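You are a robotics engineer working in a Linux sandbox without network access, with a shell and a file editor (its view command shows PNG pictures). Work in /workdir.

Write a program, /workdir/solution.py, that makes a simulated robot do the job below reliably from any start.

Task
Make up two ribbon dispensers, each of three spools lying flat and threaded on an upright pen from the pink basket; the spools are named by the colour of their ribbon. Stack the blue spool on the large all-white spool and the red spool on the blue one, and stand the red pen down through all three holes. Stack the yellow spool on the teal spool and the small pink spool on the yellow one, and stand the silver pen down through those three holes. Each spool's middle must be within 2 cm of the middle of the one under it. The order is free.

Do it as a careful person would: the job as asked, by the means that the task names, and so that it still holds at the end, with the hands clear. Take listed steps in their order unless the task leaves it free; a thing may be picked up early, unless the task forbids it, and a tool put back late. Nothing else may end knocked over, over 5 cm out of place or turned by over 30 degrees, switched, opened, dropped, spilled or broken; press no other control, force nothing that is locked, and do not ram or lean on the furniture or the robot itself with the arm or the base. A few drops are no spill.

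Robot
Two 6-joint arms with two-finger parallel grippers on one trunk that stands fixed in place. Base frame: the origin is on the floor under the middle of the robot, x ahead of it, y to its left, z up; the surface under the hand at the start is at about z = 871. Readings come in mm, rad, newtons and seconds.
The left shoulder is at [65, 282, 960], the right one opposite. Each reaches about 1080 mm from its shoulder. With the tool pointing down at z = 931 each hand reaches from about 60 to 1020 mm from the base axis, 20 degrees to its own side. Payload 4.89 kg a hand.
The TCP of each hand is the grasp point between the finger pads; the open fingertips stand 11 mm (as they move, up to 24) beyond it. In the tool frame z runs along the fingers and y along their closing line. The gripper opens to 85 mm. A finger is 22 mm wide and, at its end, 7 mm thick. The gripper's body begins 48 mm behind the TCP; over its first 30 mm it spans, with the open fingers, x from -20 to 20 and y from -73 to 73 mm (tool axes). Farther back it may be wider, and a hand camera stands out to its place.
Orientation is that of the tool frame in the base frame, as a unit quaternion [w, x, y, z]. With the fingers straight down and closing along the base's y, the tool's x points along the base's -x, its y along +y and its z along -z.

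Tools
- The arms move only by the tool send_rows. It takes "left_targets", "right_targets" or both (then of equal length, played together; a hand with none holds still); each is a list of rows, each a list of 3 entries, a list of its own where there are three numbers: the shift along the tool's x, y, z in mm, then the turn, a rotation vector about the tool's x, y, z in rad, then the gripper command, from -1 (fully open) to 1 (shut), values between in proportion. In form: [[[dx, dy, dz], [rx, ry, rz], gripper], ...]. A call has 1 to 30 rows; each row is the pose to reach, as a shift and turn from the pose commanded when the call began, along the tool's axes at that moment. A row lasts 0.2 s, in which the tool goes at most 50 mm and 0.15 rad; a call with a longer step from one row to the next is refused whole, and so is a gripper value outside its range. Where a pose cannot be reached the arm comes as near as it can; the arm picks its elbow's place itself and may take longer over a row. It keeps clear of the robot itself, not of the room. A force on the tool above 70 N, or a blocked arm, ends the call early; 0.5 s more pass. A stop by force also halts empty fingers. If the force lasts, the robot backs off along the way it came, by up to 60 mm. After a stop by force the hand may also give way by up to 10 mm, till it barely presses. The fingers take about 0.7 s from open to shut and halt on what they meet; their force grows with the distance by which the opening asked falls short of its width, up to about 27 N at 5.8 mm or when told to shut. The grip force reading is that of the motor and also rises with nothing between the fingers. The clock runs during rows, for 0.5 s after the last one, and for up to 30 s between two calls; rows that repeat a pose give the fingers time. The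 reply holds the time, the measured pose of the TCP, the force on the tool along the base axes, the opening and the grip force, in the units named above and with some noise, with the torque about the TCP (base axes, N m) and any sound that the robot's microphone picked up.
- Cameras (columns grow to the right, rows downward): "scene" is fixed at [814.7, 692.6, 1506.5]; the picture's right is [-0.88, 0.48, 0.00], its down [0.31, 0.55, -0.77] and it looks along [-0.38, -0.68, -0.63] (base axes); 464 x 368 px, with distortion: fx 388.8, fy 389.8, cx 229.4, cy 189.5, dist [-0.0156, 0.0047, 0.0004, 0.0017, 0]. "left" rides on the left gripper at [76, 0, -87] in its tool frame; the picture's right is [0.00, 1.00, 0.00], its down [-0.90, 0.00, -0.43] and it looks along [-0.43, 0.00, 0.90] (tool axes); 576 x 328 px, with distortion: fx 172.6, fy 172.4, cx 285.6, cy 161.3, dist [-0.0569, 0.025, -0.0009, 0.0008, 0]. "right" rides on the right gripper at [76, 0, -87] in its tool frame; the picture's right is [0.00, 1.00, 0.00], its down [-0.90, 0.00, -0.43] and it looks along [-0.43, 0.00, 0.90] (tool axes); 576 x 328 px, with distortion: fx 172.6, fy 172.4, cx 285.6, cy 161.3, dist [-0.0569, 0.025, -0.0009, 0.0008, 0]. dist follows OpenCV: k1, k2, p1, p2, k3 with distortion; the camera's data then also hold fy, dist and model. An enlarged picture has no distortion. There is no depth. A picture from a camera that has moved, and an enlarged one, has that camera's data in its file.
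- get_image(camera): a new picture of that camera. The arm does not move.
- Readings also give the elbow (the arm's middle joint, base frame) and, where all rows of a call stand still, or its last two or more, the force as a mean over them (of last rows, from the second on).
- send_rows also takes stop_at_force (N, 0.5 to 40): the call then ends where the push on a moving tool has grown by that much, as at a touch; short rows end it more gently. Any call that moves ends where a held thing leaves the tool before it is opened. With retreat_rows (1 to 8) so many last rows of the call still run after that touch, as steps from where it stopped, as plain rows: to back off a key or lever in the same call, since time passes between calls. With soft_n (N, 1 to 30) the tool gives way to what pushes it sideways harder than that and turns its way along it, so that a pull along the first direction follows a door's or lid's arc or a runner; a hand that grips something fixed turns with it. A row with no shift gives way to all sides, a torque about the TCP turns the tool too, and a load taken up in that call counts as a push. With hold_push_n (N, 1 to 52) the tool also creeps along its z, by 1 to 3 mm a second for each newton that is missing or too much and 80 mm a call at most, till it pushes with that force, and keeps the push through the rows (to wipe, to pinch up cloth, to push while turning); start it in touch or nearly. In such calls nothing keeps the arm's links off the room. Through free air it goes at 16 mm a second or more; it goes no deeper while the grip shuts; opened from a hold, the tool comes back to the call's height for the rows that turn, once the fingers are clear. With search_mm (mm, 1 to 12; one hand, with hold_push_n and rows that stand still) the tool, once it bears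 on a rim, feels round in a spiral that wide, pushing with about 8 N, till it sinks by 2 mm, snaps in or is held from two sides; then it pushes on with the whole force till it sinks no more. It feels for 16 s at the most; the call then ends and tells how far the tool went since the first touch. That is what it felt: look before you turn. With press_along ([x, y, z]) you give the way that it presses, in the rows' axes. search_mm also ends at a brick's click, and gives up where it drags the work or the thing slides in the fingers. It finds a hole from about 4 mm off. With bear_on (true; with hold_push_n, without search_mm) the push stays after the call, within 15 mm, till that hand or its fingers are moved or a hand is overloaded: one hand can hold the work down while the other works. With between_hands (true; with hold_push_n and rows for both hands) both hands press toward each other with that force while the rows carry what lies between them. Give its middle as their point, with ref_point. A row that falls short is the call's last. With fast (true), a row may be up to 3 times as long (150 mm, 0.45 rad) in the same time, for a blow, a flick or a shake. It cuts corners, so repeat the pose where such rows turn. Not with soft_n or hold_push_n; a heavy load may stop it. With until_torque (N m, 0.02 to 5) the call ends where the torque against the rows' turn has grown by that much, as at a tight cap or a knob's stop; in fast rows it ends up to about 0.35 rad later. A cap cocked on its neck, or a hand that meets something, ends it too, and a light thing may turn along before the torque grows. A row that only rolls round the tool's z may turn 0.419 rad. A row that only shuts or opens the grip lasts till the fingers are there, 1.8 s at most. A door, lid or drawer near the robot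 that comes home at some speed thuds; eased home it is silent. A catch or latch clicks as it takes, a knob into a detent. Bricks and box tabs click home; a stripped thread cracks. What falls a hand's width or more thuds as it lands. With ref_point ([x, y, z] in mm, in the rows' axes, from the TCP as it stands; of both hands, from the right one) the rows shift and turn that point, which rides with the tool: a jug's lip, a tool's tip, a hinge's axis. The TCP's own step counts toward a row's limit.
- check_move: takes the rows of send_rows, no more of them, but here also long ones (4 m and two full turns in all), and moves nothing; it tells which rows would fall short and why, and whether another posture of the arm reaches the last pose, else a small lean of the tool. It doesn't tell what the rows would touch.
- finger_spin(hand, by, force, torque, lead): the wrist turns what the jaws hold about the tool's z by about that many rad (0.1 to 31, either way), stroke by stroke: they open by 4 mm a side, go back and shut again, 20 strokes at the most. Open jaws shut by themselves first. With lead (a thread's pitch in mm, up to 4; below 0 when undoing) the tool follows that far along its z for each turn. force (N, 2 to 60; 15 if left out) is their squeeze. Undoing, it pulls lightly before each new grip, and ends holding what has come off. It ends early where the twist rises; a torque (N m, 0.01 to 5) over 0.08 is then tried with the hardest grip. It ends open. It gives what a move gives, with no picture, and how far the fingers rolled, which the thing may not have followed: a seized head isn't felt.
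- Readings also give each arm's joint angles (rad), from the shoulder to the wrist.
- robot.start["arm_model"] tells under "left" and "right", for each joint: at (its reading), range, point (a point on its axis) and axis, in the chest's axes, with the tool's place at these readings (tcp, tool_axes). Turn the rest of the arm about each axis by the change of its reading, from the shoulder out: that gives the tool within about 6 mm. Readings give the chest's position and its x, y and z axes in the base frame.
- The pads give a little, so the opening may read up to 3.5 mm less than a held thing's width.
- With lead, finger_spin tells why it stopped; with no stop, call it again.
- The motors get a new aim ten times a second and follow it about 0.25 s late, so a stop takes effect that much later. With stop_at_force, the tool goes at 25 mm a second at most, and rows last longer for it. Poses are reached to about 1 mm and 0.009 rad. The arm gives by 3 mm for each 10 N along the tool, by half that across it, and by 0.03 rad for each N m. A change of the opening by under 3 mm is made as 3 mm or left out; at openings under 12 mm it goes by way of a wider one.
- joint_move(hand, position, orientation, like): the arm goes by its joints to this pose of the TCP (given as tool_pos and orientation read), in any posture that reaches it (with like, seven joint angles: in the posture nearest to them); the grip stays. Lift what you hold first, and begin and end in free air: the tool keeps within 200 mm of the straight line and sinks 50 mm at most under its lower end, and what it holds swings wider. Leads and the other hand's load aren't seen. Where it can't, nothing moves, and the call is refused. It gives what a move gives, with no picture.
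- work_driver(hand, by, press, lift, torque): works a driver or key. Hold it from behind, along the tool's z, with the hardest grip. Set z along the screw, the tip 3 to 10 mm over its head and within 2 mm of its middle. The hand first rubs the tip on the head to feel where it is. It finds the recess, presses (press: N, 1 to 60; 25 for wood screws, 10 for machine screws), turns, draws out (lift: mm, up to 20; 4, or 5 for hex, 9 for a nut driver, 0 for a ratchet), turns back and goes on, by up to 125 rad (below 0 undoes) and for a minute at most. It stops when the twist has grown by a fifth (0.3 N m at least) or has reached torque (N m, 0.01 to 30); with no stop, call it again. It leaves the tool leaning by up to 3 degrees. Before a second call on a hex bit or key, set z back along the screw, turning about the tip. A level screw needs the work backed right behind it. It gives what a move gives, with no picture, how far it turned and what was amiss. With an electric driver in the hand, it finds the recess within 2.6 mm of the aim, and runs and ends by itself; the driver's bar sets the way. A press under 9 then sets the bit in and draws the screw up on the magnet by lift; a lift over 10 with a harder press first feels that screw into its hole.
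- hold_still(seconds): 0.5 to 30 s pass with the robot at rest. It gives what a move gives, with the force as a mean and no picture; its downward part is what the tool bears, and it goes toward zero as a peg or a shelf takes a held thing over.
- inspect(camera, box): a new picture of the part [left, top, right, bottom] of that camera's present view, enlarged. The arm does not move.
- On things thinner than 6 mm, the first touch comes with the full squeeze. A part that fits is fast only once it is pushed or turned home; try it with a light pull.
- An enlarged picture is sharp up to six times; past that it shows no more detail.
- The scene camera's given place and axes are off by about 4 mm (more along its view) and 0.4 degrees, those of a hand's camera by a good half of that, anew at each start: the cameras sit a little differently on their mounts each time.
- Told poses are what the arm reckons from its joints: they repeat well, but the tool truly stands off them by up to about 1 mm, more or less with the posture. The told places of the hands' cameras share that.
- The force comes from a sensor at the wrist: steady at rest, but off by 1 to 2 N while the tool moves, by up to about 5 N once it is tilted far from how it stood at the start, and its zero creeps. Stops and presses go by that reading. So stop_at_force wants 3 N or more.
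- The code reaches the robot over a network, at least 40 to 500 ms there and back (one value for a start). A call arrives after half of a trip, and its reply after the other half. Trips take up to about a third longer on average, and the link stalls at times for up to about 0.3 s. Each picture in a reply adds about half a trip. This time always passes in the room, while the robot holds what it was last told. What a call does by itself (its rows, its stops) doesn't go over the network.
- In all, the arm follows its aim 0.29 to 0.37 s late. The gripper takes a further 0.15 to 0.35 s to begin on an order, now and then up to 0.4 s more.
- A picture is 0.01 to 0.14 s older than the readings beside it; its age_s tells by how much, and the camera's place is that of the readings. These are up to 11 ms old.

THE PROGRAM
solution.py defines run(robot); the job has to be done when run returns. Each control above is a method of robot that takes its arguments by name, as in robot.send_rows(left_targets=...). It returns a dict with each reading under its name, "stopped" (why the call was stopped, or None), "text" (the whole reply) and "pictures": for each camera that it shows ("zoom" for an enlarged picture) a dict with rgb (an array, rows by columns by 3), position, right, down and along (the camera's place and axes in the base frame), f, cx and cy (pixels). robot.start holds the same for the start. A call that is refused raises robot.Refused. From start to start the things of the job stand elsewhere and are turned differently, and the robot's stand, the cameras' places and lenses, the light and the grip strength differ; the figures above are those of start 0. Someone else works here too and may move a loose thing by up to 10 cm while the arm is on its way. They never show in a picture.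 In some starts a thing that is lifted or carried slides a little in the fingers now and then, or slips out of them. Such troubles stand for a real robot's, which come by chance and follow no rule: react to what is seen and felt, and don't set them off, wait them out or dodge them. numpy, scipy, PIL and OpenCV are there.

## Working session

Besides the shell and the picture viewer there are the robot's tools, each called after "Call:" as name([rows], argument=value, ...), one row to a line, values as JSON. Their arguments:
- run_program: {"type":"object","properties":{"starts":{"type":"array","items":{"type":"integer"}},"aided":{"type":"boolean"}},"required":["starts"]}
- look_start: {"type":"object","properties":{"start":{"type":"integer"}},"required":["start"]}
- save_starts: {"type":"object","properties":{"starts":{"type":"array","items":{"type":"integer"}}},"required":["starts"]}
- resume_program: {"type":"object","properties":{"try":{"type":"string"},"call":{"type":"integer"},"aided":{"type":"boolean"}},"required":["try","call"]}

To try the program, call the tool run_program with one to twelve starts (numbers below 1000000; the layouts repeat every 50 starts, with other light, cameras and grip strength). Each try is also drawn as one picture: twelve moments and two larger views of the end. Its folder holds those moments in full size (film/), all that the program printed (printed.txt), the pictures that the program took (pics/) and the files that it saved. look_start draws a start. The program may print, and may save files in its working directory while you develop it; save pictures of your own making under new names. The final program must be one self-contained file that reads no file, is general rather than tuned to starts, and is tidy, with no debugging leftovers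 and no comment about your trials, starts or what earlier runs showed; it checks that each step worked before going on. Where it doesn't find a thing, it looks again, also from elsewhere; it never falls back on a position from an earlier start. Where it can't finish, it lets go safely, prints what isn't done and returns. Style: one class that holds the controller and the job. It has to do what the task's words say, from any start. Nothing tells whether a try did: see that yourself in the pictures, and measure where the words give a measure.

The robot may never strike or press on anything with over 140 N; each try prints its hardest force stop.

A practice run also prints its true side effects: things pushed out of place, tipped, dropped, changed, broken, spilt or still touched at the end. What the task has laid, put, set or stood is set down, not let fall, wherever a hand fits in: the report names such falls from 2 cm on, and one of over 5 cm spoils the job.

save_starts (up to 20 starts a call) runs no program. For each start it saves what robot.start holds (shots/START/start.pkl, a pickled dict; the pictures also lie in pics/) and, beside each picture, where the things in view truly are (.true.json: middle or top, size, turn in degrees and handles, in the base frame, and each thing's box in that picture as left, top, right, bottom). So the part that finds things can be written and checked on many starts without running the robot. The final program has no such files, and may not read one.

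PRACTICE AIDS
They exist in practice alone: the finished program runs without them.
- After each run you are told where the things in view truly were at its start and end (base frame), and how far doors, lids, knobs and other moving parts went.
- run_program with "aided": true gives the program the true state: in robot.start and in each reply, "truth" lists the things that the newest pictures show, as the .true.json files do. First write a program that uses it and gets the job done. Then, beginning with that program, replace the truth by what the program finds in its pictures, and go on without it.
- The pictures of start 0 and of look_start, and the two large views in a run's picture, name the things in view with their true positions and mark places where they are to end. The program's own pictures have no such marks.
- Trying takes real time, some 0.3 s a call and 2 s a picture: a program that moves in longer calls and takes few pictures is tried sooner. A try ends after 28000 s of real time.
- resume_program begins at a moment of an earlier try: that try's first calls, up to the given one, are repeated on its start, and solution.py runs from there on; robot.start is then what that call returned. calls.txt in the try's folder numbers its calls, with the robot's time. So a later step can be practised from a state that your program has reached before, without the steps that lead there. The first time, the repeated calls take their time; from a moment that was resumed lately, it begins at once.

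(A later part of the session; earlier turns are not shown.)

```bash
cd /workdir && ls && ls dev tmp | head -100 && wc -l dev/main.py && sed -n 1,420p dev/main.py
```

```text
dev
pics
runs
shots
solution.py
start0
tmp
dev:
aided.py
base.py
clear.py
clear2.py
clear3.py
clear4.py
data.py
dbg.py
e1.py
e2.py
e3.py
geo.py
h1.py
h2.py
kin.py
lg.sh
main.py
main_v1.py
main_v2.py
mk.sh
off.py
opt1.py
opt2.py
opt3.py
opt4.py
opt5.py
pv.py
py
vis.py

tmp:
a.png
b.png
c1.py
d1.py
d2.py
e1.py
e2.py
ed.py
g.py
g2.py
g3.py
g4.py
k1.py
k2.py
k3.py
k4.py
lying.pkl
m_left.png
m_right.png
m_scene.png
mont.py
mounts.pkl
mounts2.pkl
o0.txt
o1.txt
obs.pkl
p1.py
p2.py
p3.py
p4.py
p5.py
r.txt
r1.py
r2.py
r3.py
r4.py
s.txt
s0.txt
s1.py
s1.txt
t.py
t1.py
tab.py
tab.txt
tab2.py
v.png
v1.py
v10.py
v2.py
v3.py
v4.py
v5.py
v6.py
v7.py
v8.py
v9.py
1333 dev/main.py
"""Make up two ribbon dispensers: three stacked spools each, with a pen stood through them.

The left hand stacks the spools and threads the pens. The right hand leans each pen out of its
corner of the basket towards the left hand, and lends its camera for a side view of the held pen.
Lengths are in mm and angles in degrees; a pose is a TCP position with a rotation matrix.
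"""
from itertools import permutations, product
from types import SimpleNamespace

import cv2
import numpy as np
from scipy.optimize import least_squares
from scipy.spatial.transform import Rotation

LEFT, RIGHT = 'left', 'right'
OTHER = {LEFT: RIGHT, RIGHT: LEFT}
X, Y, Z = np.eye(3)
TABLE = 871.0

# The things of the job: spools (diameter, height, colour of the face), pens (length), basket.
SPOOLS = {'teal': (72, 45, 'white'), 'yellow': (62, 20, 'yellow'), 'pink': (48, 24, 'white'),
          'white': (76, 50, 'white'), 'blue': (84, 20, 'blue'), 'red': (84, 14, 'red')}
PENS = {'silver pen': 170, 'red pen': 150}
DISPENSERS = {'silver pen': ('teal', 'yellow', 'pink'), 'red pen': ('white', 'blue', 'red')}
PEN_RADIUS = 3.8
PEN_STUB = 24  # what stands out of the left hand's grip
BASKET_FLOOR, BASKET_WAIST, BASKET_RIM = TABLE + 3, TABLE + 31, TABLE + 57
BASKET_CELLS = np.array([[x, y, 0] for x in (-17.5, 17.5) for y in (-34, 0, 34)])

# What hems the basket in, as upright rounded boxes: x and y from the basket's middle, the height,
# the corner radius and the half sides between the corners.
BASKET_NEIGHBOURS = np.array([
    [143, 5, 125, 87, 0, 0], [143, 5, 142, 80, 0, 0], [143, 5, 187, 67, 0, 0],  # button jar
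    [-50, -202, 94, 20, 120, 100], [-50, -230, 242, 20, 120, 100],              # pile of books
    [-45, -225, 340, 40, 35, 100],                                              # bag on the pile
    [-73, 10, 104, 15, 0, 0], [0, 0, 57, 10, 28, 43]])                          # glue stick, basket

# Colours as ranges of log(red / green) and log(green / blue), and a least log brightness.
COLOURS = {'white': (-0.1, 0.26, -0.05, 0.42, 3.9), 'yellow': (-0.1, 0.42, 0.55, 2, 3.4),
           'red': (0.45, 2, -0.15, 0.48, 3.4), 'blue': (-0.6, 0, -0.8, -0.09, 3.4),
           'basket': (0.15, 0.6, -0.05, 0.32, 3.4), 'red pen': (0.52, 2, -0.2, 0.45, 3.5),
           'silver pen': (-0.15, 0.2, -0.15, 0.3, 3.9)}

# The robot: where a hand's camera sits in the tool frame, and where the arms are mounted.
EYE = np.array([75.7, 0, -86.7])
EYE_AXES = np.array([[0, 1, 0], [-0.902, 0, -0.432], [-0.432, 0, 0.902]])
EYE_PITCH = 25.6
ARM_BASE = {LEFT: np.array([60, 420, 960.0]), RIGHT: np.array([60, -420, 960.0])}
REST = {LEFT: np.array([480, 400, 1180.0]), RIGHT: np.array([410, -285, 1230.0])}
LEFT_APPROACH = -50  # the heading on which the left hand comes to the basket

# A pinch is the right hand's yaw and tilt, and how far it keeps aside of a pen and behind it.
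# These two suit a pen that leans on the jar and one that leans between the jar and the books.
SURE_PINCHES = ((-1, 0, 0, 7), (-104, 14, -19, 0))


def unit(v):
    return np.asarray(v, float) / np.linalg.norm(v)


def turn(axis, angle):
    return Rotation.from_rotvec(np.asarray(axis) * np.radians(angle)).as_matrix()


def angle_between(a, b):
    return np.degrees(np.arctan2(np.linalg.norm(np.cross(a, b)), a @ b))


def swing(a, b):
    """The least rotation that takes direction a to direction b."""
    axis = np.cross(a, b)
    return turn(axis / (np.linalg.norm(axis) + 1e-12), angle_between(a, b))


def frame(a, b):
    """The right-handed axes whose first is a and whose second leans towards b."""
    third = unit(np.cross(a, b))
    return np.column_stack([a, np.cross(third, a), third])


def heading(v):
    return np.degrees(np.arctan2(v[1], v[0]))


def leaning(tilt, towards):
    """The upward direction that is tilted towards a heading."""
    return turn(Z, towards) @ turn(Y, tilt) @ Z


def down(yaw=0.0, tilt=0.0):
    """The tool pointing down and tilted towards the heading yaw, with its camera behind it."""
    return turn(Z, yaw) @ turn(Y, -tilt) @ np.diag([-1.0, 1, -1])


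def apart(a, b):
    """The level distance between points."""
    return np.linalg.norm((np.asarray(a) - b)[..., :2], axis=-1)


def at_height(p, z):
    return np.array([p[0], p[1], z])


def lattice(half_x, half_y, step):
    """A grid of points round the origin in the plane z = 0."""
    x, y = np.meshgrid(*(np.arange(-int(half / step), int(half / step) + 1) * float(step)
                         for half in (half_x, half_y)))
    return np.dstack([x, y, 0 * x])


def square(half, step):
    return lattice(half, half, step)


def fingertip(width):
    """How far the fingertips stand beyond the TCP at an opening."""
    return np.sqrt(57.15 ** 2 - (width / 2 - 5.7) ** 2) - 32.4


def hand_outline(width):
    """Points on the fingers, the camera and the gripper's body, in the tool frame."""
    half, tip = width / 2, fingertip(width)
    profile = np.array([[11, half, tip], [11, half + 7, tip], [10, half + 14, tip - 6],
                        [10, half + 15, tip - 22], [19, half + 35, tip - 41], [19, 74, -70],
                        [39, 30, -102], [39, 30, -200]])
    edge = np.vstack([np.linspace(a, b, 6) for a, b in zip(profile, profile[1:])])
    boxes = [[x, y, -84] for x in (-53, 65, 82, 100) for y in (-16, 0, 16)]
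    return np.vstack([edge * [x, y, 1] for x in (-1, 0, 1) for y in (-1, 1)] + [boxes])


def arm_shape(hand, p, R):
    """The arm's stretch (815 mm at most) at a pose, and points along its wrist and forearm."""
    side = 1 if hand == RIGHT else -1
    wrist = p - 242 * R[:, 2] - ARM_BASE[hand]
    plane = heading(wrist) - side * np.degrees(np.arcsin(134 / np.hypot(*wrist[:2])))
    inward = side * turn(Z, plane) @ Y
    knuckle = wrist + side * 100 * unit(np.cross(inward, R[:, 2]))
    forearm = knuckle - 127 * inward
    stretch = np.linalg.norm(forearm)
    bend = np.degrees(np.arccos(min(1, stretch / 817)))
    elbow = turn(side * inward, -bend) @ forearm * 425 / stretch
    joints = [wrist, knuckle, forearm, (forearm + elbow) / 2]
    points = np.vstack([np.linspace(a, b, 7) for a, b in zip(joints, joints[1:])])
    return stretch, points + ARM_BASE[hand]


def wrist_roll(hand, p, R):
    """How far the last joint is turned from the middle of its range (175 at most)."""
    return heading(turn(Z, -90 - heading(p - ARM_BASE[hand])) @ R[:, 1])


def reach_left(hand, p, R):
    """How much farther the arm could stretch at a pose; far below zero if the wrist is wound up."""
    return 816 - arm_shape(hand, p, R)[0] if abs(wrist_roll(hand, p, R)) < 140 else -100


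def within_reach(hand, p, R):
    """The pose, drawn in towards the arm's base if the arm can't stretch so far."""
    while arm_shape(hand, p, R)[0] > 795:
        p = p + 5 * unit(at_height(ARM_BASE[hand] - p, 0))
    return p, R


def carrying(hold, tip, up, pointing):
    """The pose that gives a held pen a place and a direction, with the fingers pointing as nearly
    as they can along pointing. A hold is the pen's tip and direction in the tool frame."""
    R = frame(up, pointing) @ frame(hold[1], Z).T
    return tip - R @ hold[0], R


def upright(hold, yaw, tip):
    return carrying(hold, tip, Z, leaning(90, yaw))


def corner_hold(angle, along):
    """The hold on a lying pen: at an angle to the fingers, so far from its tip, and with their
    lowest corner just under it."""
    up = -turn(Y, angle) @ Z
    return [-11, 0, fingertip(9)] - 7 * frame(up, Z)[:, 1] - along * up, up


def coloured(pixels, name):
    a0, a1, b0, b1, least = COLOURS[name]
    a, b = pixels[..., 0] - pixels[..., 1], pixels[..., 1] - pixels[..., 2]
    return (a > a0) & (a < a1) & (b > b0) & (b < b1) & (pixels.max(-1) > least)


def edge_tensor(image):
    """The colour gradient as its two double-angle components and its energy."""
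    gx, gy = cv2.Sobel(image, -1, 1, 0) / 8, cv2.Sobel(image, -1, 0, 1) / 8
    xx, yy = (gx * gx).sum(-1), (gy * gy).sum(-1)
    return xx - yy, 2 * (gx * gy).sum(-1), xx + yy


def correlate(image, kernel):
    return cv2.filter2D(image.astype(np.float32), -1, kernel.astype(np.float32),
                        borderType=cv2.BORDER_CONSTANT)


def project(view, points):
    q = (points - view.origin) @ view.axes.T
    depth = np.maximum(q[..., 2], 1e-3)
    x, y = q[..., 0] / depth, q[..., 1] / depth
    if view.distortion is not None:
        k1, k2, p1, p2 = view.distortion[:4]
        r = x * x + y * y
        k = 1 + k1 * r + k2 * r * r
        x, y = (x * k + 2 * p1 * x * y + p2 * (r + 2 * x * x),
                y * k + 2 * p2 * x * y + p1 * (r + 2 * y * y))
    return np.clip(np.stack([x, y], -1) * view.focal + view.middle, -9999, 9999)


def sample(view, points):
    """The log colours at a 2-D array of points, and which of them lie in the picture."""
    uv = project(view, points).astype(np.float32)
    inside = ((uv > 1) & (uv < np.array(view.image.shape[1::-1]) - 2)).all(-1)
    return cv2.remap(view.image, uv, None, cv2.INTER_LINEAR,
                     borderMode=cv2.BORDER_REPLICATE), inside


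class DispenserMaker:
    """The controller of the two arms, their cameras and the job."""

    def __init__(self, robot):
        self.robot = robot
        self.reading = robot.start
        self.lens = robot.start['pictures']
        self.aim = {hand: self.pose(hand) for hand in ARM_BASE}
        self.opening = {hand: 85.0 for hand in ARM_BASE}
        self.mount = {hand: np.zeros(6) for hand in ARM_BASE}  # each camera's shift and turn
        self.top = {}        # spool -> the middle of its upper face
        self.normal = {}     # spool -> the normal of that face
        self.places = []     # where the spools lay at first: bare table once they are gone
        self.basket = None   # its middle and its heading
        self.standing = {}   # pen -> its foot, once it stands in its stack
        self.fallen = {}     # pen -> where it left the hand
        self.bad_grasps = []

    # ---------------------------------------------------------------- moving

    def pose(self, hand):
        w, x, y, z = self.reading[hand + '_orientation']
        return (np.array(self.reading[hand + '_tool_pos'], float),
                Rotation.from_quat([x, y, z, w]).as_matrix())

    def send(self, hand, poses, **limits):
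        p0, R0 = self.aim[hand]
        command = float(np.clip(1 - self.opening[hand] / 42.5, -1, 1))
        rows = [[(R0.T @ (p - p0)).tolist(), Rotation.from_matrix(R0.T @ R).as_rotvec().tolist(),
                 command] for p, R in poses]
        self.reading = self.robot.send_rows(**{hand + '_targets': rows}, **limits)

    def move(self, hand, *poses, pace=40, touch=None):
        """Go through the poses, at pace mm a row; say whether the last one was reached."""
        p0, R0 = self.aim[hand]
        path = []
        for p, R in poses:
            twist = Rotation.from_matrix(R0.T @ R).as_rotvec()
            yaws = [heading(q - ARM_BASE[hand]) + wrist_roll(hand, q, Q)
                    for q, Q in ((p0, R0), (p, R))]
            if abs(yaws[1] - yaws[0]) > 180:  # the wrist has to go the long way round
                twist -= 2 * np.pi * unit(twist)
            rows = 1 + int(max(np.linalg.norm(p - p0) / pace,
                               np.linalg.norm(twist) / min(0.14, pace / 200)))
            path += [(p0 + (p - p0) * part, R0 @ Rotation.from_rotvec(twist * part).as_matrix())
                     for part in np.arange(1, rows + 1) / rows]
            p0, R0 = p, R
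        limits = {'stop_at_force': touch} if touch else {}
        if not touch:
            path += path[-1:] * 2
        for first in range(0, len(path), 30):
            part = path[first:first + 30]
            self.send(hand, part, **limits)
            (p, R), (goal, goal_R) = self.pose(hand), part[-1]
            if self.reading['stopped'] or np.linalg.norm(p - goal) > 8:
                self.aim[hand] = p, R
                return False
            half_way = (Rotation.from_matrix(goal_R.T @ R) ** 0.5).as_matrix()
            self.aim[hand] = (p + goal) / 2, goal_R @ half_way
        return True

    def must_move(self, hand, *poses, **options):
        if not self.move(hand, *poses, **options):
            raise RuntimeError(f'the {hand} hand was held up on its way')

    def shift(self, hand, by, **options):
        p, R = self.aim[hand]
        return self.move(hand, (p + by, R), **options)

    def back_out(self, hand, by):
        self.shift(hand, -by * self.aim[hand][1][:, 2], pace=15)

    def feel_in(self, hand, p, R, way, play=6):
        """Go the last 30 mm to a pose along way; a touch within play of it counts as arrival."""
        if self.move(hand, (p - 30 * way, R), (p, R), touch=5):
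            return True
        short = (p - self.aim[hand][0]) @ way
        self.shift(hand, -way)
        return short < play

    def rise(self, hand):
        """Lift the hand clear of everything that stands among the spools."""
        tops = [top[2] for top in self.top.values()]
        tops += [TABLE + PENS[pen] for pen in self.standing]
        p, R = self.aim[hand]
        lowest = (hand_outline(self.opening[hand]) @ R[2]).min() + p[2]
        short = max(tops, default=TABLE + 100) + 50 - lowest
        if short > 3:
            self.move(hand, (p + min(short, 20) * Z, R), within_reach(hand, p + short * Z, R))

    def rest(self, hand):
        if np.linalg.norm(self.aim[hand][0] - REST[hand]) > 20:
            self.rise(hand)
            self.must_move(hand, (REST[hand], down()))

    def grip(self, hand, opening):
        self.opening[hand] = opening
        self.send(hand, [self.aim[hand]])
        return self.width(hand)

    def put_down(self, hand):
        """Lower whatever the shut hand holds till it touches, and let go."""
        if self.width(hand) > 4:
            self.shift(hand, (TABLE - self.aim[hand][0][2]) * Z, touch=4)
        self.grip(hand, min(self.width(hand) + 16, 85))

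    def width(self, hand):
        return self.reading[hand + '_grip_width']

    def holds(self, hand, width):
        """Whether the shut fingers have a thing of about this width between them."""
        return self.opening[hand] == 0 and 0.9 * width - 3 < self.width(hand) < width + 3

    def clearance(self, hand, p, R, width, beside=None):
        """The room between the arm and the things it knows, but for the stack beside it."""
        things = [[*foot[:2], PENS[pen], 15, 0, 0] for pen, foot in self.standing.items()]
        for name, top in self.top.items():
            radius = SPOOLS[name][0] / 2
            if beside is None or apart(top, beside) > 20:
                height = top[2] - TABLE + radius * np.hypot(*self.normal[name][:2])
                things.append([*top[:2], height, radius, 0, 0])
        if self.basket:
            things.extend(BASKET_NEIGHBOURS + [*self.basket[0][:2], 0, 0, 0, 0])
        things = np.reshape(things, (-1, 1, 6))
        room = min(25, reach_left(hand, p, R))
        for points, thick in ((hand_outline(width) @ R.T + p, 0), (arm_shape(hand, p, R)[1], 45)):
            level = np.maximum(abs(points[:, :2] - things[..., :2]) - things[..., 4:], 0)
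            gaps = np.maximum(np.linalg.norm(level, axis=-1) - things[..., 3],
                              points[:, 2] - TABLE - things[..., 2])
            room = (gaps - thick).min(initial=room)
        return room

    def carry_height(self, a, b, radius):
        """The least height for the underside of a load that is carried from a to b."""
        way = np.linspace(a, b, 40)
        height = TABLE + 35
        things = [(foot + PENS[pen] * Z, 15) for pen, foot in self.standing.items()]
        things += [(top, SPOOLS[name][0] / 2) for name, top in self.top.items()]
        for top, size in things:
            gap = apart(way, top).min() - size - radius
            if gap < 75:
                height = max(height, top[2] + (12 if gap < 25 else -15))
        return height

    # ---------------------------------------------------------------- seeing

    def look(self, hand, at=None, half=None):
        """A view from the hand's camera; with at, enlarged on half mm to each side of it."""
        if at is None:
            picture = self.robot.get_image(camera=hand)['pictures'][hand]
        else:
            p, R = self.pose(hand)
            lens = self.lens[hand]
            x, y, depth = EYE_AXES @ (R.T @ (at - p) - EYE)
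            middle = np.array([lens['cx'], lens['cy']]) + lens['f'] * np.array([x, y]) / depth
            size = np.array(lens['rgb'].shape[1::-1])
            reach = lens['f'] * half / abs(depth)
            box = np.r_[np.clip(middle - reach, 0, size - 30), np.clip(middle + reach, 30, size)]
            picture = self.robot.inspect(camera=hand, box=box.astype(int).tolist())
            picture = picture['pictures']['zoom']
        axes = np.array([picture['right'], picture['down'], picture['along']], float)
        return SimpleNamespace(
            hand=hand, image=np.log(picture['rgb'].astype(np.float32) + 8), pen_maps={},
            origin=picture['position'] + self.mount[hand][:3] @ axes,
            axes=Rotation.from_rotvec(self.mount[hand][3:]).as_matrix() @ axes,
            focal=np.array([picture['f'], picture.get('fy') or picture['f']]),
            middle=np.array([picture['cx'], picture['cy']]) - 0.5, distortion=picture.get('dist'))

    def look_from(self, hand, at, towards, elevation, distance, half=None):
        """Go to where the camera sees a point from a direction, above the fingers, and look."""
        R = down(towards, 100 - elevation - EYE_PITCH)
        p = at + distance * leaning(90 - elevation, towards + 180) - R @ EYE
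        self.rise(hand)
        self.must_move(hand, within_reach(hand, p, R))
        return self.look(hand, at if half else None, half)

    @staticmethod
    def face_scores(view, name, grid, step):
        """For each point of a plane grid, how much it looks like the middle of the spool's face."""
        diameter, _, colour = SPOOLS[name]
        pixels, inside = sample(view, grid)
        cos2, sin2, energy = edge_tensor(cv2.GaussianBlur(pixels, (0, 0), 0.8))
        x, y, _ = square(diameter / 2 + 3 * step, step).transpose(2, 0, 1)
        r = np.hypot(x, y) + 1e-6

        def circle(radius, faint):
            ring = np.exp(-1.5 * ((r - radius) / step) ** 2)
            ring, weight = ring / ring.sum() / r ** 2, inside / (energy + faint ** 2)
            return np.clip(correlate(cos2 * weight, ring * (x * x - y * y))
                           + correlate(sin2 * weight, ring * 2 * x * y), 0, 1)

        band = (r > 0.15 * diameter + 2.5 * step) & (r < diameter / 2 - 2 * step)
        plain = inside & coloured(pixels, colour) & (energy < 0.04 ** 2)
        scores = (correlate(plain, band / band.sum()) * circle(0.15 * diameter, 0.05)
                  * (0.3 + 0.7 * circle(diameter / 2, 0.012)))
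        if colour == 'white':
            hole = r < 0.15 * diameter - 0.7 * step
            darker = correlate(pixels.max(-1), band / band.sum() - hole / hole.sum())
            scores *= np.clip(darker / 0.6, 0, 1)
        return scores
```

```bash
cd /workdir && sed -n 420,900p dev/main.py
```

```text
        return scores

    @staticmethod
    def circle_edges(view, middle, normal, radius, window, least):
        """The rays to the strongest colour step near a circle, on each of 60 radii."""
        outward = np.array([leaning(90, a) for a in range(0, 360, 6)]) @ swing(Z, normal).T
        pixel = max(np.linalg.norm(middle - view.origin) / view.focal[0], 0.25)
        count = int(3 * window / pixel) + 5
        offsets = np.arange(-count, count + 1) * pixel / 3
        spokes = middle + outward[:, None] * (radius + offsets)[:, None]
        sideways = 0.7 * pixel * np.cross(outward, normal)[:, None]
        samples = [sample(view, spokes + k * sideways) for k in (-1, 0, 1)]
        colours = cv2.GaussianBlur(np.exp(sum(s[0] for s in samples) / 3), (9, 1), 1.5)
        steps = (colours[:, 6:] - colours[:, :-6]) / colours.mean(1, keepdims=True)
        steps = np.linalg.norm(steps, axis=-1)
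        before, here, after, offsets = steps[:, :-2], steps[:, 1:-1], steps[:, 2:], offsets[4:-4]
        peaks = here * ((here >= before) & (here > after))
        best = (np.minimum(peaks, 0.4 + 0.1 * peaks) * np.exp(-(offsets / window) ** 2)).argmax(1)
        spoke = np.flatnonzero(samples[1][1].all(1) & (peaks[np.arange(60), best] > least))
        a, b, c = (v[spoke, best[spoke]] for v in (before, here, after))
        radii = radius + offsets[best[spoke]] + (a - c) / (a - 2 * b + c) * pixel / 6
        return middle + outward[spoke] * radii[:, None] - view.origin

    def fit_face(self, view, name, middle, normal, tilt_free):
        """Fit the hole and the rim: the face's middle, its normal and the share of edge found."""
        radii = np.array([0.148, 0.496]) * SPOOLS[name][0]
        plane = swing(Z, normal)
        stiffness = np.array([0.01, 0.01, 0.01] + [0.03 if tilt_free else 100] * 2 + [0.5])

        def face(x):
            return middle + plane @ x[:3], plane @ unit([x[3] / 57, x[4] / 57, 1])

        def misses(x, rays):
            c, n = face(x)
            hits = [view.origin + r * ((c - view.origin) @ n / (r @ n))[:, None] for r in rays]
            return np.concatenate([np.linalg.norm(hit - c, axis=1) - radius
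                                   for hit, radius in zip(hits, radii + [x[5], 0])])

        x = np.zeros(6)
        for window in (3, 2, 1.5, 1):
            rays = [self.circle_edges(view, *face(x), radius, window, least)
                    for radius, least in zip(radii, (0.12, 0.035))]
            x = least_squares(lambda x: np.r_[misses(x, rays), x * stiffness], x,
                              loss='cauchy', f_scale=0.3, max_nfev=30).x
        allowed = max(0.5, 0.5 * np.linalg.norm(middle - view.origin) / view.focal[0])
        return (*face(x), (np.abs(misses(x, rays)) < allowed).sum() / 120)

    def spot(self, view, name, near, reach, normal=Z, tilt_free=False, depth=9):
        """The middle and normal of a spool's face within reach of near, in that plane; or None."""
        step = 1.0 if reach < 30 else 1.5
        grid = square(reach + SPOOLS[name][0] / 2 + 5, step) @ swing(Z, normal).T + near
        scores = self.face_scores(view, name, grid, step)
        scores[np.linalg.norm(grid - near, axis=-1) > reach] = 0
        for _ in range(3):
            if scores.max() < 0.2:
                break
            guess = grid[np.unravel_index(scores.argmax(), scores.shape)]
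            middle, facing, share = self.fit_face(view, name, guess, normal, tilt_free)
            if share > 0.62 and abs((middle - near) @ normal) < depth:
                return middle, facing
            scores[np.linalg.norm(grid - guess, axis=-1) < 20] = 0
        return None

    def note_spool(self, view, name, middle, normal):
        """Keep a sighting; a level spool's height is that of what it lies on."""
        if angle_between(normal, Z) < 3:
            normal = Z
            levels = [TABLE] + [top[2] for other, top in self.top.items()
                                if other != name and apart(top, middle) < SPOOLS[other][0] / 2 + 8]
            level = min(levels, key=lambda z: abs(z + SPOOLS[name][1] - middle[2]))
            height = level + SPOOLS[name][1]
            if abs(height - middle[2]) < 9:
                ray = middle - view.origin
                middle = view.origin + ray * (height - view.origin[2]) / ray[2]
        old = self.top.get(name)
        if old is not None and abs(old[2] - middle[2]) < 3 and apart(old, middle) > 40:
            for other, top in self.top.items():
                if apart(top, old) < 20 and top[2] < old[2] - 5:
                    self.top[other] = top + middle - old
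        self.top[name], self.normal[name] = middle, normal

    def track(self, view, name, reach, tilt_free=False):
        """Look for a spool about where it was, and keep what is seen."""
        found = self.spot(view, name, self.top[name], reach, self.normal[name], tilt_free)
        if found:
            self.note_spool(view, name, *found)
        return bool(found)

    def covering(self, name):
        """The spools that lie on this one."""
        top = self.top[name]
        return [other for other, above in self.top.items()
                if apart(above, top) < SPOOLS[name][0] / 2 + 10 and above[2] > top[2] + 5]

    def locate(self, name, near):
        """Look for a spool from one place after another, on the table and on the other spools."""
        near = at_height(near, TABLE + SPOOLS[name][1])
        for towards, elevation, distance in ((0, 80, 250), (-80, 70, 300), (80, 70, 300),
                                             (-30, 55, 380), (40, 75, 420)):
            view = self.look_from(LEFT, near, towards, elevation, distance)
            options = [(near, 0.8 * distance)]
            options += [(top + SPOOLS[name][1] * Z, 60)
                        for other, top in self.top.items() if other != name]
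            for place, reach in options:
                found = self.spot(view, name, place, reach)
                if found:
                    view = self.look(LEFT, found[0], 70)
                    found = self.spot(view, name, found[0], 12, tilt_free=True, depth=15)
                    if found:
                        self.note_spool(view, name, *found)
                        return
                    break
        raise RuntimeError(f'the {name} spool was not found')

    def survey(self):
        """Find the spools, and learn from them how the two cameras sit on their mounts."""
        self.rest(RIGHT)
        middle = np.array([700, 200, TABLE + 20])
        view = self.look_from(LEFT, middle, 0, 68, 380)
        for name, (_, height, _) in SPOOLS.items():
            found = self.spot(view, name, at_height(middle, TABLE + height), 340, depth=12)
            if found:
                self.top[name], self.normal[name] = at_height(found[0], TABLE + height), Z
        for name in SPOOLS:
                self.locate(name, middle)
        middle = np.mean(list(self.top.values()), 0)
        views = [self.look_from(LEFT, middle, *way, 310, 175)
                 for way in ((-80, 75), (0, 55), (80, 75))]
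        self.rest(LEFT)
        middle = (2 * middle + min(self.top.values(), key=lambda top: top[1])) / 3
        views += [self.look_from(RIGHT, middle, *way, 300, 160)
                  for way in ((-15, 60), (40, 45), (95, 60))]
        self.rest(RIGHT)
        self.calibrate(views)
        self.places = [at_height(top, TABLE) for top in self.top.values()]

    def calibrate(self, views):
        """Adjust both mounts and the spools' places till all sightings agree."""
        names = list(self.top)
        tops = np.array([self.top[name] for name in names])
        sightings = []
        for view in views:
            for index, name in enumerate(names):
                found = self.spot(view, name, tops[index], 15, depth=12)
                if found:
                    sightings.append((view, index, view.axes @ (found[0] - view.origin)))
        spread = np.array([2.5] * 3 + [0.0045] * 3)

        def unpack(x):
            return ({LEFT: x[:6] * spread, RIGHT: x[6:12] * spread},
                    tops + np.c_[x[12:].reshape(-1, 2), np.zeros(len(tops))])

        def misses(x):
            mounts, places = unpack(x)
            turns = {hand: Rotation.from_rotvec(m[3:]).as_matrix() for hand, m in mounts.items()}
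            out = [x[:12], x[12:] / 30]
            for view, index, seen in sightings:
                expected = view.axes @ (places[index] - view.origin) - mounts[view.hand][:3]
                miss = turns[view.hand] @ expected - seen
                miss = 2 * miss - 1.8 * unit(seen) * (miss @ unit(seen))  # range counts for little
                out.append(miss / (1 + miss @ miss / 9) ** 0.4)
            return np.concatenate(out)

        self.mount, places = unpack(least_squares(misses, np.zeros(12 + 2 * len(tops))).x)
        self.top = dict(zip(names, places))

    @staticmethod
    def spot_basket(view, near, reach):
        """The score, middle and heading of the best match with the basket's grid of walls."""
        grid = square(reach + 70, 1.5) + at_height(near, BASKET_RIM - 2)
        pixels, inside = sample(view, grid)
        light = pixels.mean(-1)
        ridges = np.clip(10 * (light - cv2.GaussianBlur(light, (0, 0), 3)), -1, 1) * inside
        pink = coloured(pixels, 'basket') & inside
        matches = []
        for yaw in range(-90, 90, 3):
            x, y, _ = np.abs(square(66, 1.5) @ turn(Z, yaw)).transpose(2, 0, 1)
            box = (x < 35) & (y < 50)
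            walls = np.exp(-(np.min([x, abs(y - 17), abs(x - 36), abs(y - 51)], 0) / 1.8) ** 2)
            walls = (walls - walls[box].mean()) * box
            scores = (correlate(ridges, walls / np.abs(walls).sum())
                      * correlate(pink, box / box.sum()) ** 2)
            best = np.unravel_index(scores.argmax(), scores.shape)
            matches.append((scores[best], grid[best], yaw))
        return max(matches, key=lambda match: match[0])

    @staticmethod
    def bar_profiles(view, pen, a, b, blur, count, radius=PEN_RADIUS):
        """How much a pen shows at count points of each line a-b, and how long each line looks."""
        if pen not in view.pen_maps:
            image = cv2.GaussianBlur(view.image, (0, 0), 0.9)
            cos2, sin2, energy = edge_tensor(2 * image - image.mean(-1, keepdims=True))
            weight = 1 / (energy + 0.07 ** 2)
            view.pen_maps[pen] = np.dstack([cos2 * weight, sin2 * weight,
                                            coloured(view.image, pen)]).astype(np.float32)
        scale = [view.focal[0] / np.maximum((end - view.origin) @ view.axes[2], 20)[:, None, None]
                 for end in (a, b)]
        maps = cv2.GaussianBlur(view.pen_maps[pen], (0, 0), blur * np.median(scale))
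        start, end = project(view, a)[:, None], project(view, b)[:, None]
        length = np.linalg.norm(end - start, axis=-1, keepdims=True) + 1e-6
        across = (end - start)[..., ::-1] * [1, -1] / length
        part = np.linspace(0, 1, count)[:, None]
        part = part / scale[1] / (part / scale[1] + (1 - part) / scale[0])
        line = (start + (end - start) * part).astype(np.float32)
        side = (across * radius * (scale[0] + (scale[1] - scale[0]) * part)).astype(np.float32)

        def read(uv):
            return np.concatenate([cv2.remap(maps, uv[i:i + 30000], None, cv2.INTER_LINEAR)
                                   for i in range(0, len(uv), 30000)])

        cos2, sin2 = across[..., 0] ** 2 - across[..., 1] ** 2, 2 * across.prod(-1)
        one, other = (np.maximum(0, m[..., 0] * cos2 + m[..., 1] * sin2)
                      for m in (read(line + side), read(line - side)))
        colour = (read(line + 0.4 * side)[..., 2] + read(line - 0.4 * side)[..., 2]) / 2
        return (colour * (np.minimum(one, other) / 2 + (one + other) / 4),
                (length / radius / (scale[0] + scale[1]))[:, 0, 0])

    def bar_scores(self, views, pen, a, b, blur=0.4, count=24):
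        """How well each line a-b shows a pen in all the views; end-on views count for little."""
        total = weights = 0
        for view in views:
            profiles, slender = self.bar_profiles(view, pen, a, b, blur, count)
            weight = np.clip(slender / 6, 0.1, 1)
            total, weights = total + weight * np.log(profiles.mean(1) + 0.02), weights + weight
        return np.exp(total / weights)

    def best_bar(self, views, pen, a, b):
        """Refine the best few of the lines a-b; give the winner's score and ends."""
        scores = self.bar_scores(views, pen, a, b, 1.0, 10)
        ends = []
        for _ in range(10):
            best = scores.argmax()
            ends.append([a[best], b[best]])
            scores[(np.linalg.norm(a - a[best], axis=1) < 5)
                   & (np.linalg.norm(b - b[best], axis=1) < 7)] = 0
        ends = np.array(ends)
        along = np.array([unit(end - start) for start, end in ends])[:, None, None]
        random = np.random.default_rng(0)
        for spread, blur in ((2, 0.8), (1.2, 0.6), (0.8, 0.4), (0.5, 0.4), (0.3, 0.4), (0.15, 0.4)):
            jitter = random.normal(0, spread, (len(ends), 200, 2, 3))
            jitter[:, 0] = 0
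            lines = ends[:, None] + jitter - along * (jitter * along).sum(-1, keepdims=True)
            scores = self.bar_scores(views, pen, lines[:, :, 0].reshape(-1, 3),
                                     lines[:, :, 1].reshape(-1, 3), blur).reshape(len(ends), -1)
            ends = lines[np.arange(len(ends)), scores.argmax(1)]
        return (scores.max(), *ends[scores.max(1).argmax()])

    def bar_near(self, views, pen, a, b, play_a, play_b):
        """The best line whose ends lie within so much of a and b."""
        across = swing(Z, unit(b - a)).T
        starts = (square(play_a, 2.5) @ across).reshape(-1, 1, 3) + a
        ends = (square(play_b, 2.5) @ across).reshape(1, -1, 3) + b
        return self.best_bar(views, pen, (starts + 0 * ends).reshape(-1, 3),
                             (ends + 0 * starts).reshape(-1, 3))

    def sideways_error(self, hand, pen, a, b):
        """How far the pen a-b lies off along the hand's closing line; None if it isn't seen."""
        view = self.look(hand, (a + b) / 2, 60)
        shifts = np.arange(-8, 8.1, 0.25)[:, None] * self.aim[hand][1][:, 1]
        scores = self.bar_scores([view], pen, a + shifts, b + shifts, 0.6)
        return shifts[scores.argmax()] if scores.max() > 0.25 else None

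    # ---------------------------------------------------------------- spools

    def lies_on(self, name, base, play=3.0):
        gap = self.top[name] - self.top[base]
        return (np.hypot(*gap[:2]) < play and abs(gap[2] - SPOOLS[name][1]) < 4
                and angle_between(self.normal[name], Z) < 4)

    @staticmethod
    def spool_grasp(name, top, normal, yaw, tilt):
        """The pose that holds a spool by its sides, the fingertips just above its underside."""
        diameter, height, _ = SPOOLS[name]
        R = swing(Z, normal) @ down(yaw, tilt)
        depth = min(height - 2.5, 16) - 11 * np.sin(np.radians(abs(tilt)))
        return top - depth * normal - fingertip(diameter) * R[:, 2], R

    def best_yaw(self, name, top, normal, tilt, prefer):
        """The room that the hand has at a spool at its best yaw, and that yaw."""
        width = min(SPOOLS[name][0] + 16, 92)
        options = []
        for yaw in range(-110, 101, 10):
            p, R = self.spool_grasp(name, top, normal, yaw, tilt)
            room = min(self.clearance(LEFT, p + rise * Z, R, width, top) for rise in (0, 60))
            room = min(room, 10 * ((hand_outline(width) @ R[2]).min() + p[2] - TABLE - 1))
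            room -= sum(15 for place, bad in self.bad_grasps
                        if apart(place, top) < 15 and abs((yaw - bad + 90) % 180 - 90) < 25)
            options.append((min(room, 14) - 0.02 * abs(yaw - prefer), yaw))
        return max(options)

    def plan_transfer(self, name, goal):
        """The tool's tilt, and its yaws at the spool and at the goal for its face."""
        plans = []
        for tilt in (0, 14, 28):
            room, yaw = self.best_yaw(name, self.top[name], self.normal[name], tilt, -10)
            room_there, yaw_there = self.best_yaw(name, goal, Z, tilt, yaw)
            plans.append((min(room, room_there) - 0.3 * tilt, tilt, yaw, yaw_there))
        room, *plan = max(plans)
        if room < -20:
            raise RuntimeError(f'the {name} spool or its place is out of reach')
        return plan

    def pick_spool(self, name, goal):
        """Take hold of a spool; give the yaw for its goal, or None if it isn't held."""
        diameter, height, _ = SPOOLS[name]
        before = dict(self.top)
        tilt, yaw, goal_yaw = self.plan_transfer(name, goal)
        normal = self.normal[name]
        p, R = self.spool_grasp(name, self.top[name], normal, yaw, tilt)
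        self.rise(LEFT)
        self.opening[LEFT] = min(diameter + 16, 85)
        ceiling = max(self.aim[LEFT][0][2], p[2] + 90)
        over = at_height(p, min(ceiling, 1030 + 90 * bool(self.standing)))
        self.must_move(LEFT, (over, R))
        view = self.look(LEFT)
        for other in SPOOLS:
            if not self.covering(other):
                self.track(view, other, 125)
        if max(apart(before[other], self.top[other]) for other in SPOOLS) > 6:
            return None
        if not self.move(LEFT, (p + 45 * normal, R), touch=8):
            return None
        if not self.track(self.look(LEFT, self.top[name], 60), name, 12, tilt_free=True):
            self.locate(name, self.top[name])
            return None
        top, normal = self.top[name], self.normal[name]
        p, R = self.spool_grasp(name, top, normal, yaw, tilt)
        if diameter < 80:
            way = [(p + 22 * normal, R), (p, R)]
        else:
            way = self.hook_in(p, R, top, normal)
        if not (self.move(LEFT, way[0], touch=8) and self.move(LEFT, *way[1:], pace=6, touch=5)):
            self.bad_grasps.append((top, yaw))
            self.shift(LEFT, 40 * normal, pace=15)
            return None
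        self.grip(LEFT, 0)
        if not self.holds(LEFT, diameter):
            self.bad_grasps.append((top, yaw))
            self.let_go(name)
            return None
        return goal_yaw

    @staticmethod
    def hook_in(p, R, top, normal):
        """The way onto a spool as wide as the opening: one finger first, which nudges the spool
        along till the other one has room."""
        side = R[:, 1]
        finger = np.array([0, 42.6, fingertip(85)])
        rolled = R @ turn(X, 8)
        corner = p + R @ finger - 11 * abs(R[:, 0] @ normal) * normal
        raised = ((top - corner) @ normal - 10) * normal
        tip = p + R @ finger + raised + 2.6 * side
        return [(tip + 16 * normal - rolled @ finger, rolled), (tip - rolled @ finger, rolled),
                (tip - 4 * side - rolled @ finger, rolled), (p + raised - 2.8 * side, R),
                (p - 2.8 * side, R)]

    def let_go(self, name):
        self.grip(LEFT, min(SPOOLS[name][0] + 16, 85))
        self.shift(LEFT, 50 * Z, pace=12)

    def put_spool(self, name, base, goal, yaw):
        """Carry the held spool to its goal, which follows base if there is one, and set it down.
        Say whether it got there."""
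        diameter, height, _ = SPOOLS[name]
        source = self.top.pop(name)
        p, R = self.aim[LEFT]
        face = R.T @ (source - p - R[:, 1] * ((source - p) @ R[:, 1]))
        facing = R.T @ self.normal[name]
        wanted = down(yaw, np.degrees(np.arctan2(-facing[0], -facing[2])))

        def pose_for(top):
            level = swing(wanted @ facing, Z) @ wanted
            return top - level @ face, level

        try:
            sides = [goal - (diameter / 2 + 45) * turn(Z, a) @ unit(at_height(wanted[:, 0], 0))
                     for a in (0, -45, 45, -90, 90)]
            pause = min(sides, key=lambda side: apart(side, source) + 1000 * (
                reach_left(LEFT, *pose_for(side + 40 * Z)) < 12))
            high = height + max(self.carry_height(source, pause, diameter / 2),
                                self.carry_height(pause, goal, diameter / 2))
            if not self.move(LEFT, (p + max(high - source[2], 5) * Z, R),
                             pose_for(at_height(pause, high)), pace=25):
                return False
            p, R = self.pose(LEFT)
            view = self.look(LEFT, (p + R @ face + goal) / 2, 115)
            held = self.spot(view, name, p + R @ face, 12, R @ facing, tilt_free=True, depth=14)
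            if held:
                face, facing = R.T @ (held[0] - p), R.T @ held[1]
            if base:
                if not (self.track(view, base, 12) or self.track(self.look(LEFT), base, 130)):
                    return False
                if apart(self.top[base], goal) > 15:
                    return False
                goal = self.top[base] + height * Z
            if not self.move(LEFT, pose_for(at_height(goal, high)), pace=20):
                return False
            if not self.move(LEFT, pose_for(goal + 6 * Z), pace=10, touch=5):
                return False
            return self.set_down(-12) and self.holds(LEFT, diameter)
        finally:
            p, R = self.aim[LEFT]
            self.top[name], self.normal[name] = p + R @ face, R @ facing

    def set_down(self, by):
        """Lower the left hand by up to so much; say whether its load came to rest."""
        return not self.shift(LEFT, by * Z, touch=4)

    def transfer(self, name, base=None, place=None):
        """Move a spool onto another one or onto a bare place, and see where it has ended."""
        diameter, height, _ = SPOOLS[name]
        goal = (self.top[base] if base else place) + height * Z
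        yaw = self.pick_spool(name, goal)
        if yaw is None:
            return
        source = self.top[name]
        home_yaw = heading(self.aim[LEFT][1][:, 1]) - 90
        arrived = self.put_spool(name, base, goal, yaw)
        if not arrived and self.holds(LEFT, diameter):
            self.put_spool(name, None, source, (home_yaw + 180) % 360 - 180)
        self.let_go(name)
        self.normal[name] = Z
        if not self.track(self.look(LEFT, self.top[name], 75), name, 15, tilt_free=True):
            self.locate(name, self.top[name])
        if base and not arrived and not self.covering(base):
            self.locate(base, self.top[base])

    def bare_place(self, name):
        """Of the places where spools lay, the one with the most room for this spool."""
        return max(self.places, key=lambda place: min(
            apart(place, top) - SPOOLS[other][0] / 2
            for other, top in self.top.items() if other != name))

    def stack(self, name, base):
        """See to it that a spool lies squarely on another."""
        for attempt in range(8):
            if self.lies_on(name, base, 3 + 0.4 * attempt):
                return
            in_the_way = [other for other in self.covering(name) + self.covering(base)
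                          if other != name]
            if in_the_way:
                other = max(in_the_way, key=lambda spool: self.top[spool][2])
                self.transfer(other, place=self.bare_place(other))
            else:
                self.transfer(name, base)
        if not self.lies_on(name, base, 6):
            raise RuntimeError(f'the {name} spool would not lie on the {base} one')

    # ---------------------------------------------------------------- pens in the basket

    def find_basket(self):
        near = np.array([690, -260, BASKET_RIM])
        for towards, elevation in ((-40, 65), (-85, 55), (-10, 70)):
            view = self.look_from(RIGHT, near, towards, elevation, 380, 190)
            score, *basket = self.spot_basket(view, near, 170)
            if score > 0.2:
                self.basket = basket
                return
        raise RuntimeError('the basket was not found')

    def find_in_basket(self, pen):
        """The foot and the direction of a pen that stands in the basket, or None."""
        self.opening[RIGHT] = 85
        if self.basket is None:
            self.find_basket()
        for ways in (((-15, 42), (-60, 42), (-110, 42)), ((-100, 55), (-45, 60), (-20, 52))):
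            middle = at_height(self.basket[0], BASKET_RIM + 35) + 20 * X
            views = [self.look_from(RIGHT, middle, *way, 290, 105) for way in ways]
            score, *basket = max((self.spot_basket(view, self.basket[0], 40) for view in views),
                                 key=lambda match: match[0])
            if score < 0.2:
                self.find_basket()
                continue
            self.basket = basket
            cells = self.cells()[:, None, None]
            spin = turn(Z, basket[1]).T
            rims = cells + (square(15, 3) @ spin).reshape(-1, 1, 3) + (BASKET_RIM - BASKET_WAIST) * Z
            feet = cells + (square(14.1, 2.8) @ spin).reshape(-1, 3) + (BASKET_FLOOR - BASKET_WAIST) * Z
            rims, feet = (v.reshape(-1, 3) for v in np.broadcast_arrays(rims, feet))
            ups = (rims - feet) / np.linalg.norm(rims - feet, axis=1, keepdims=True)
```

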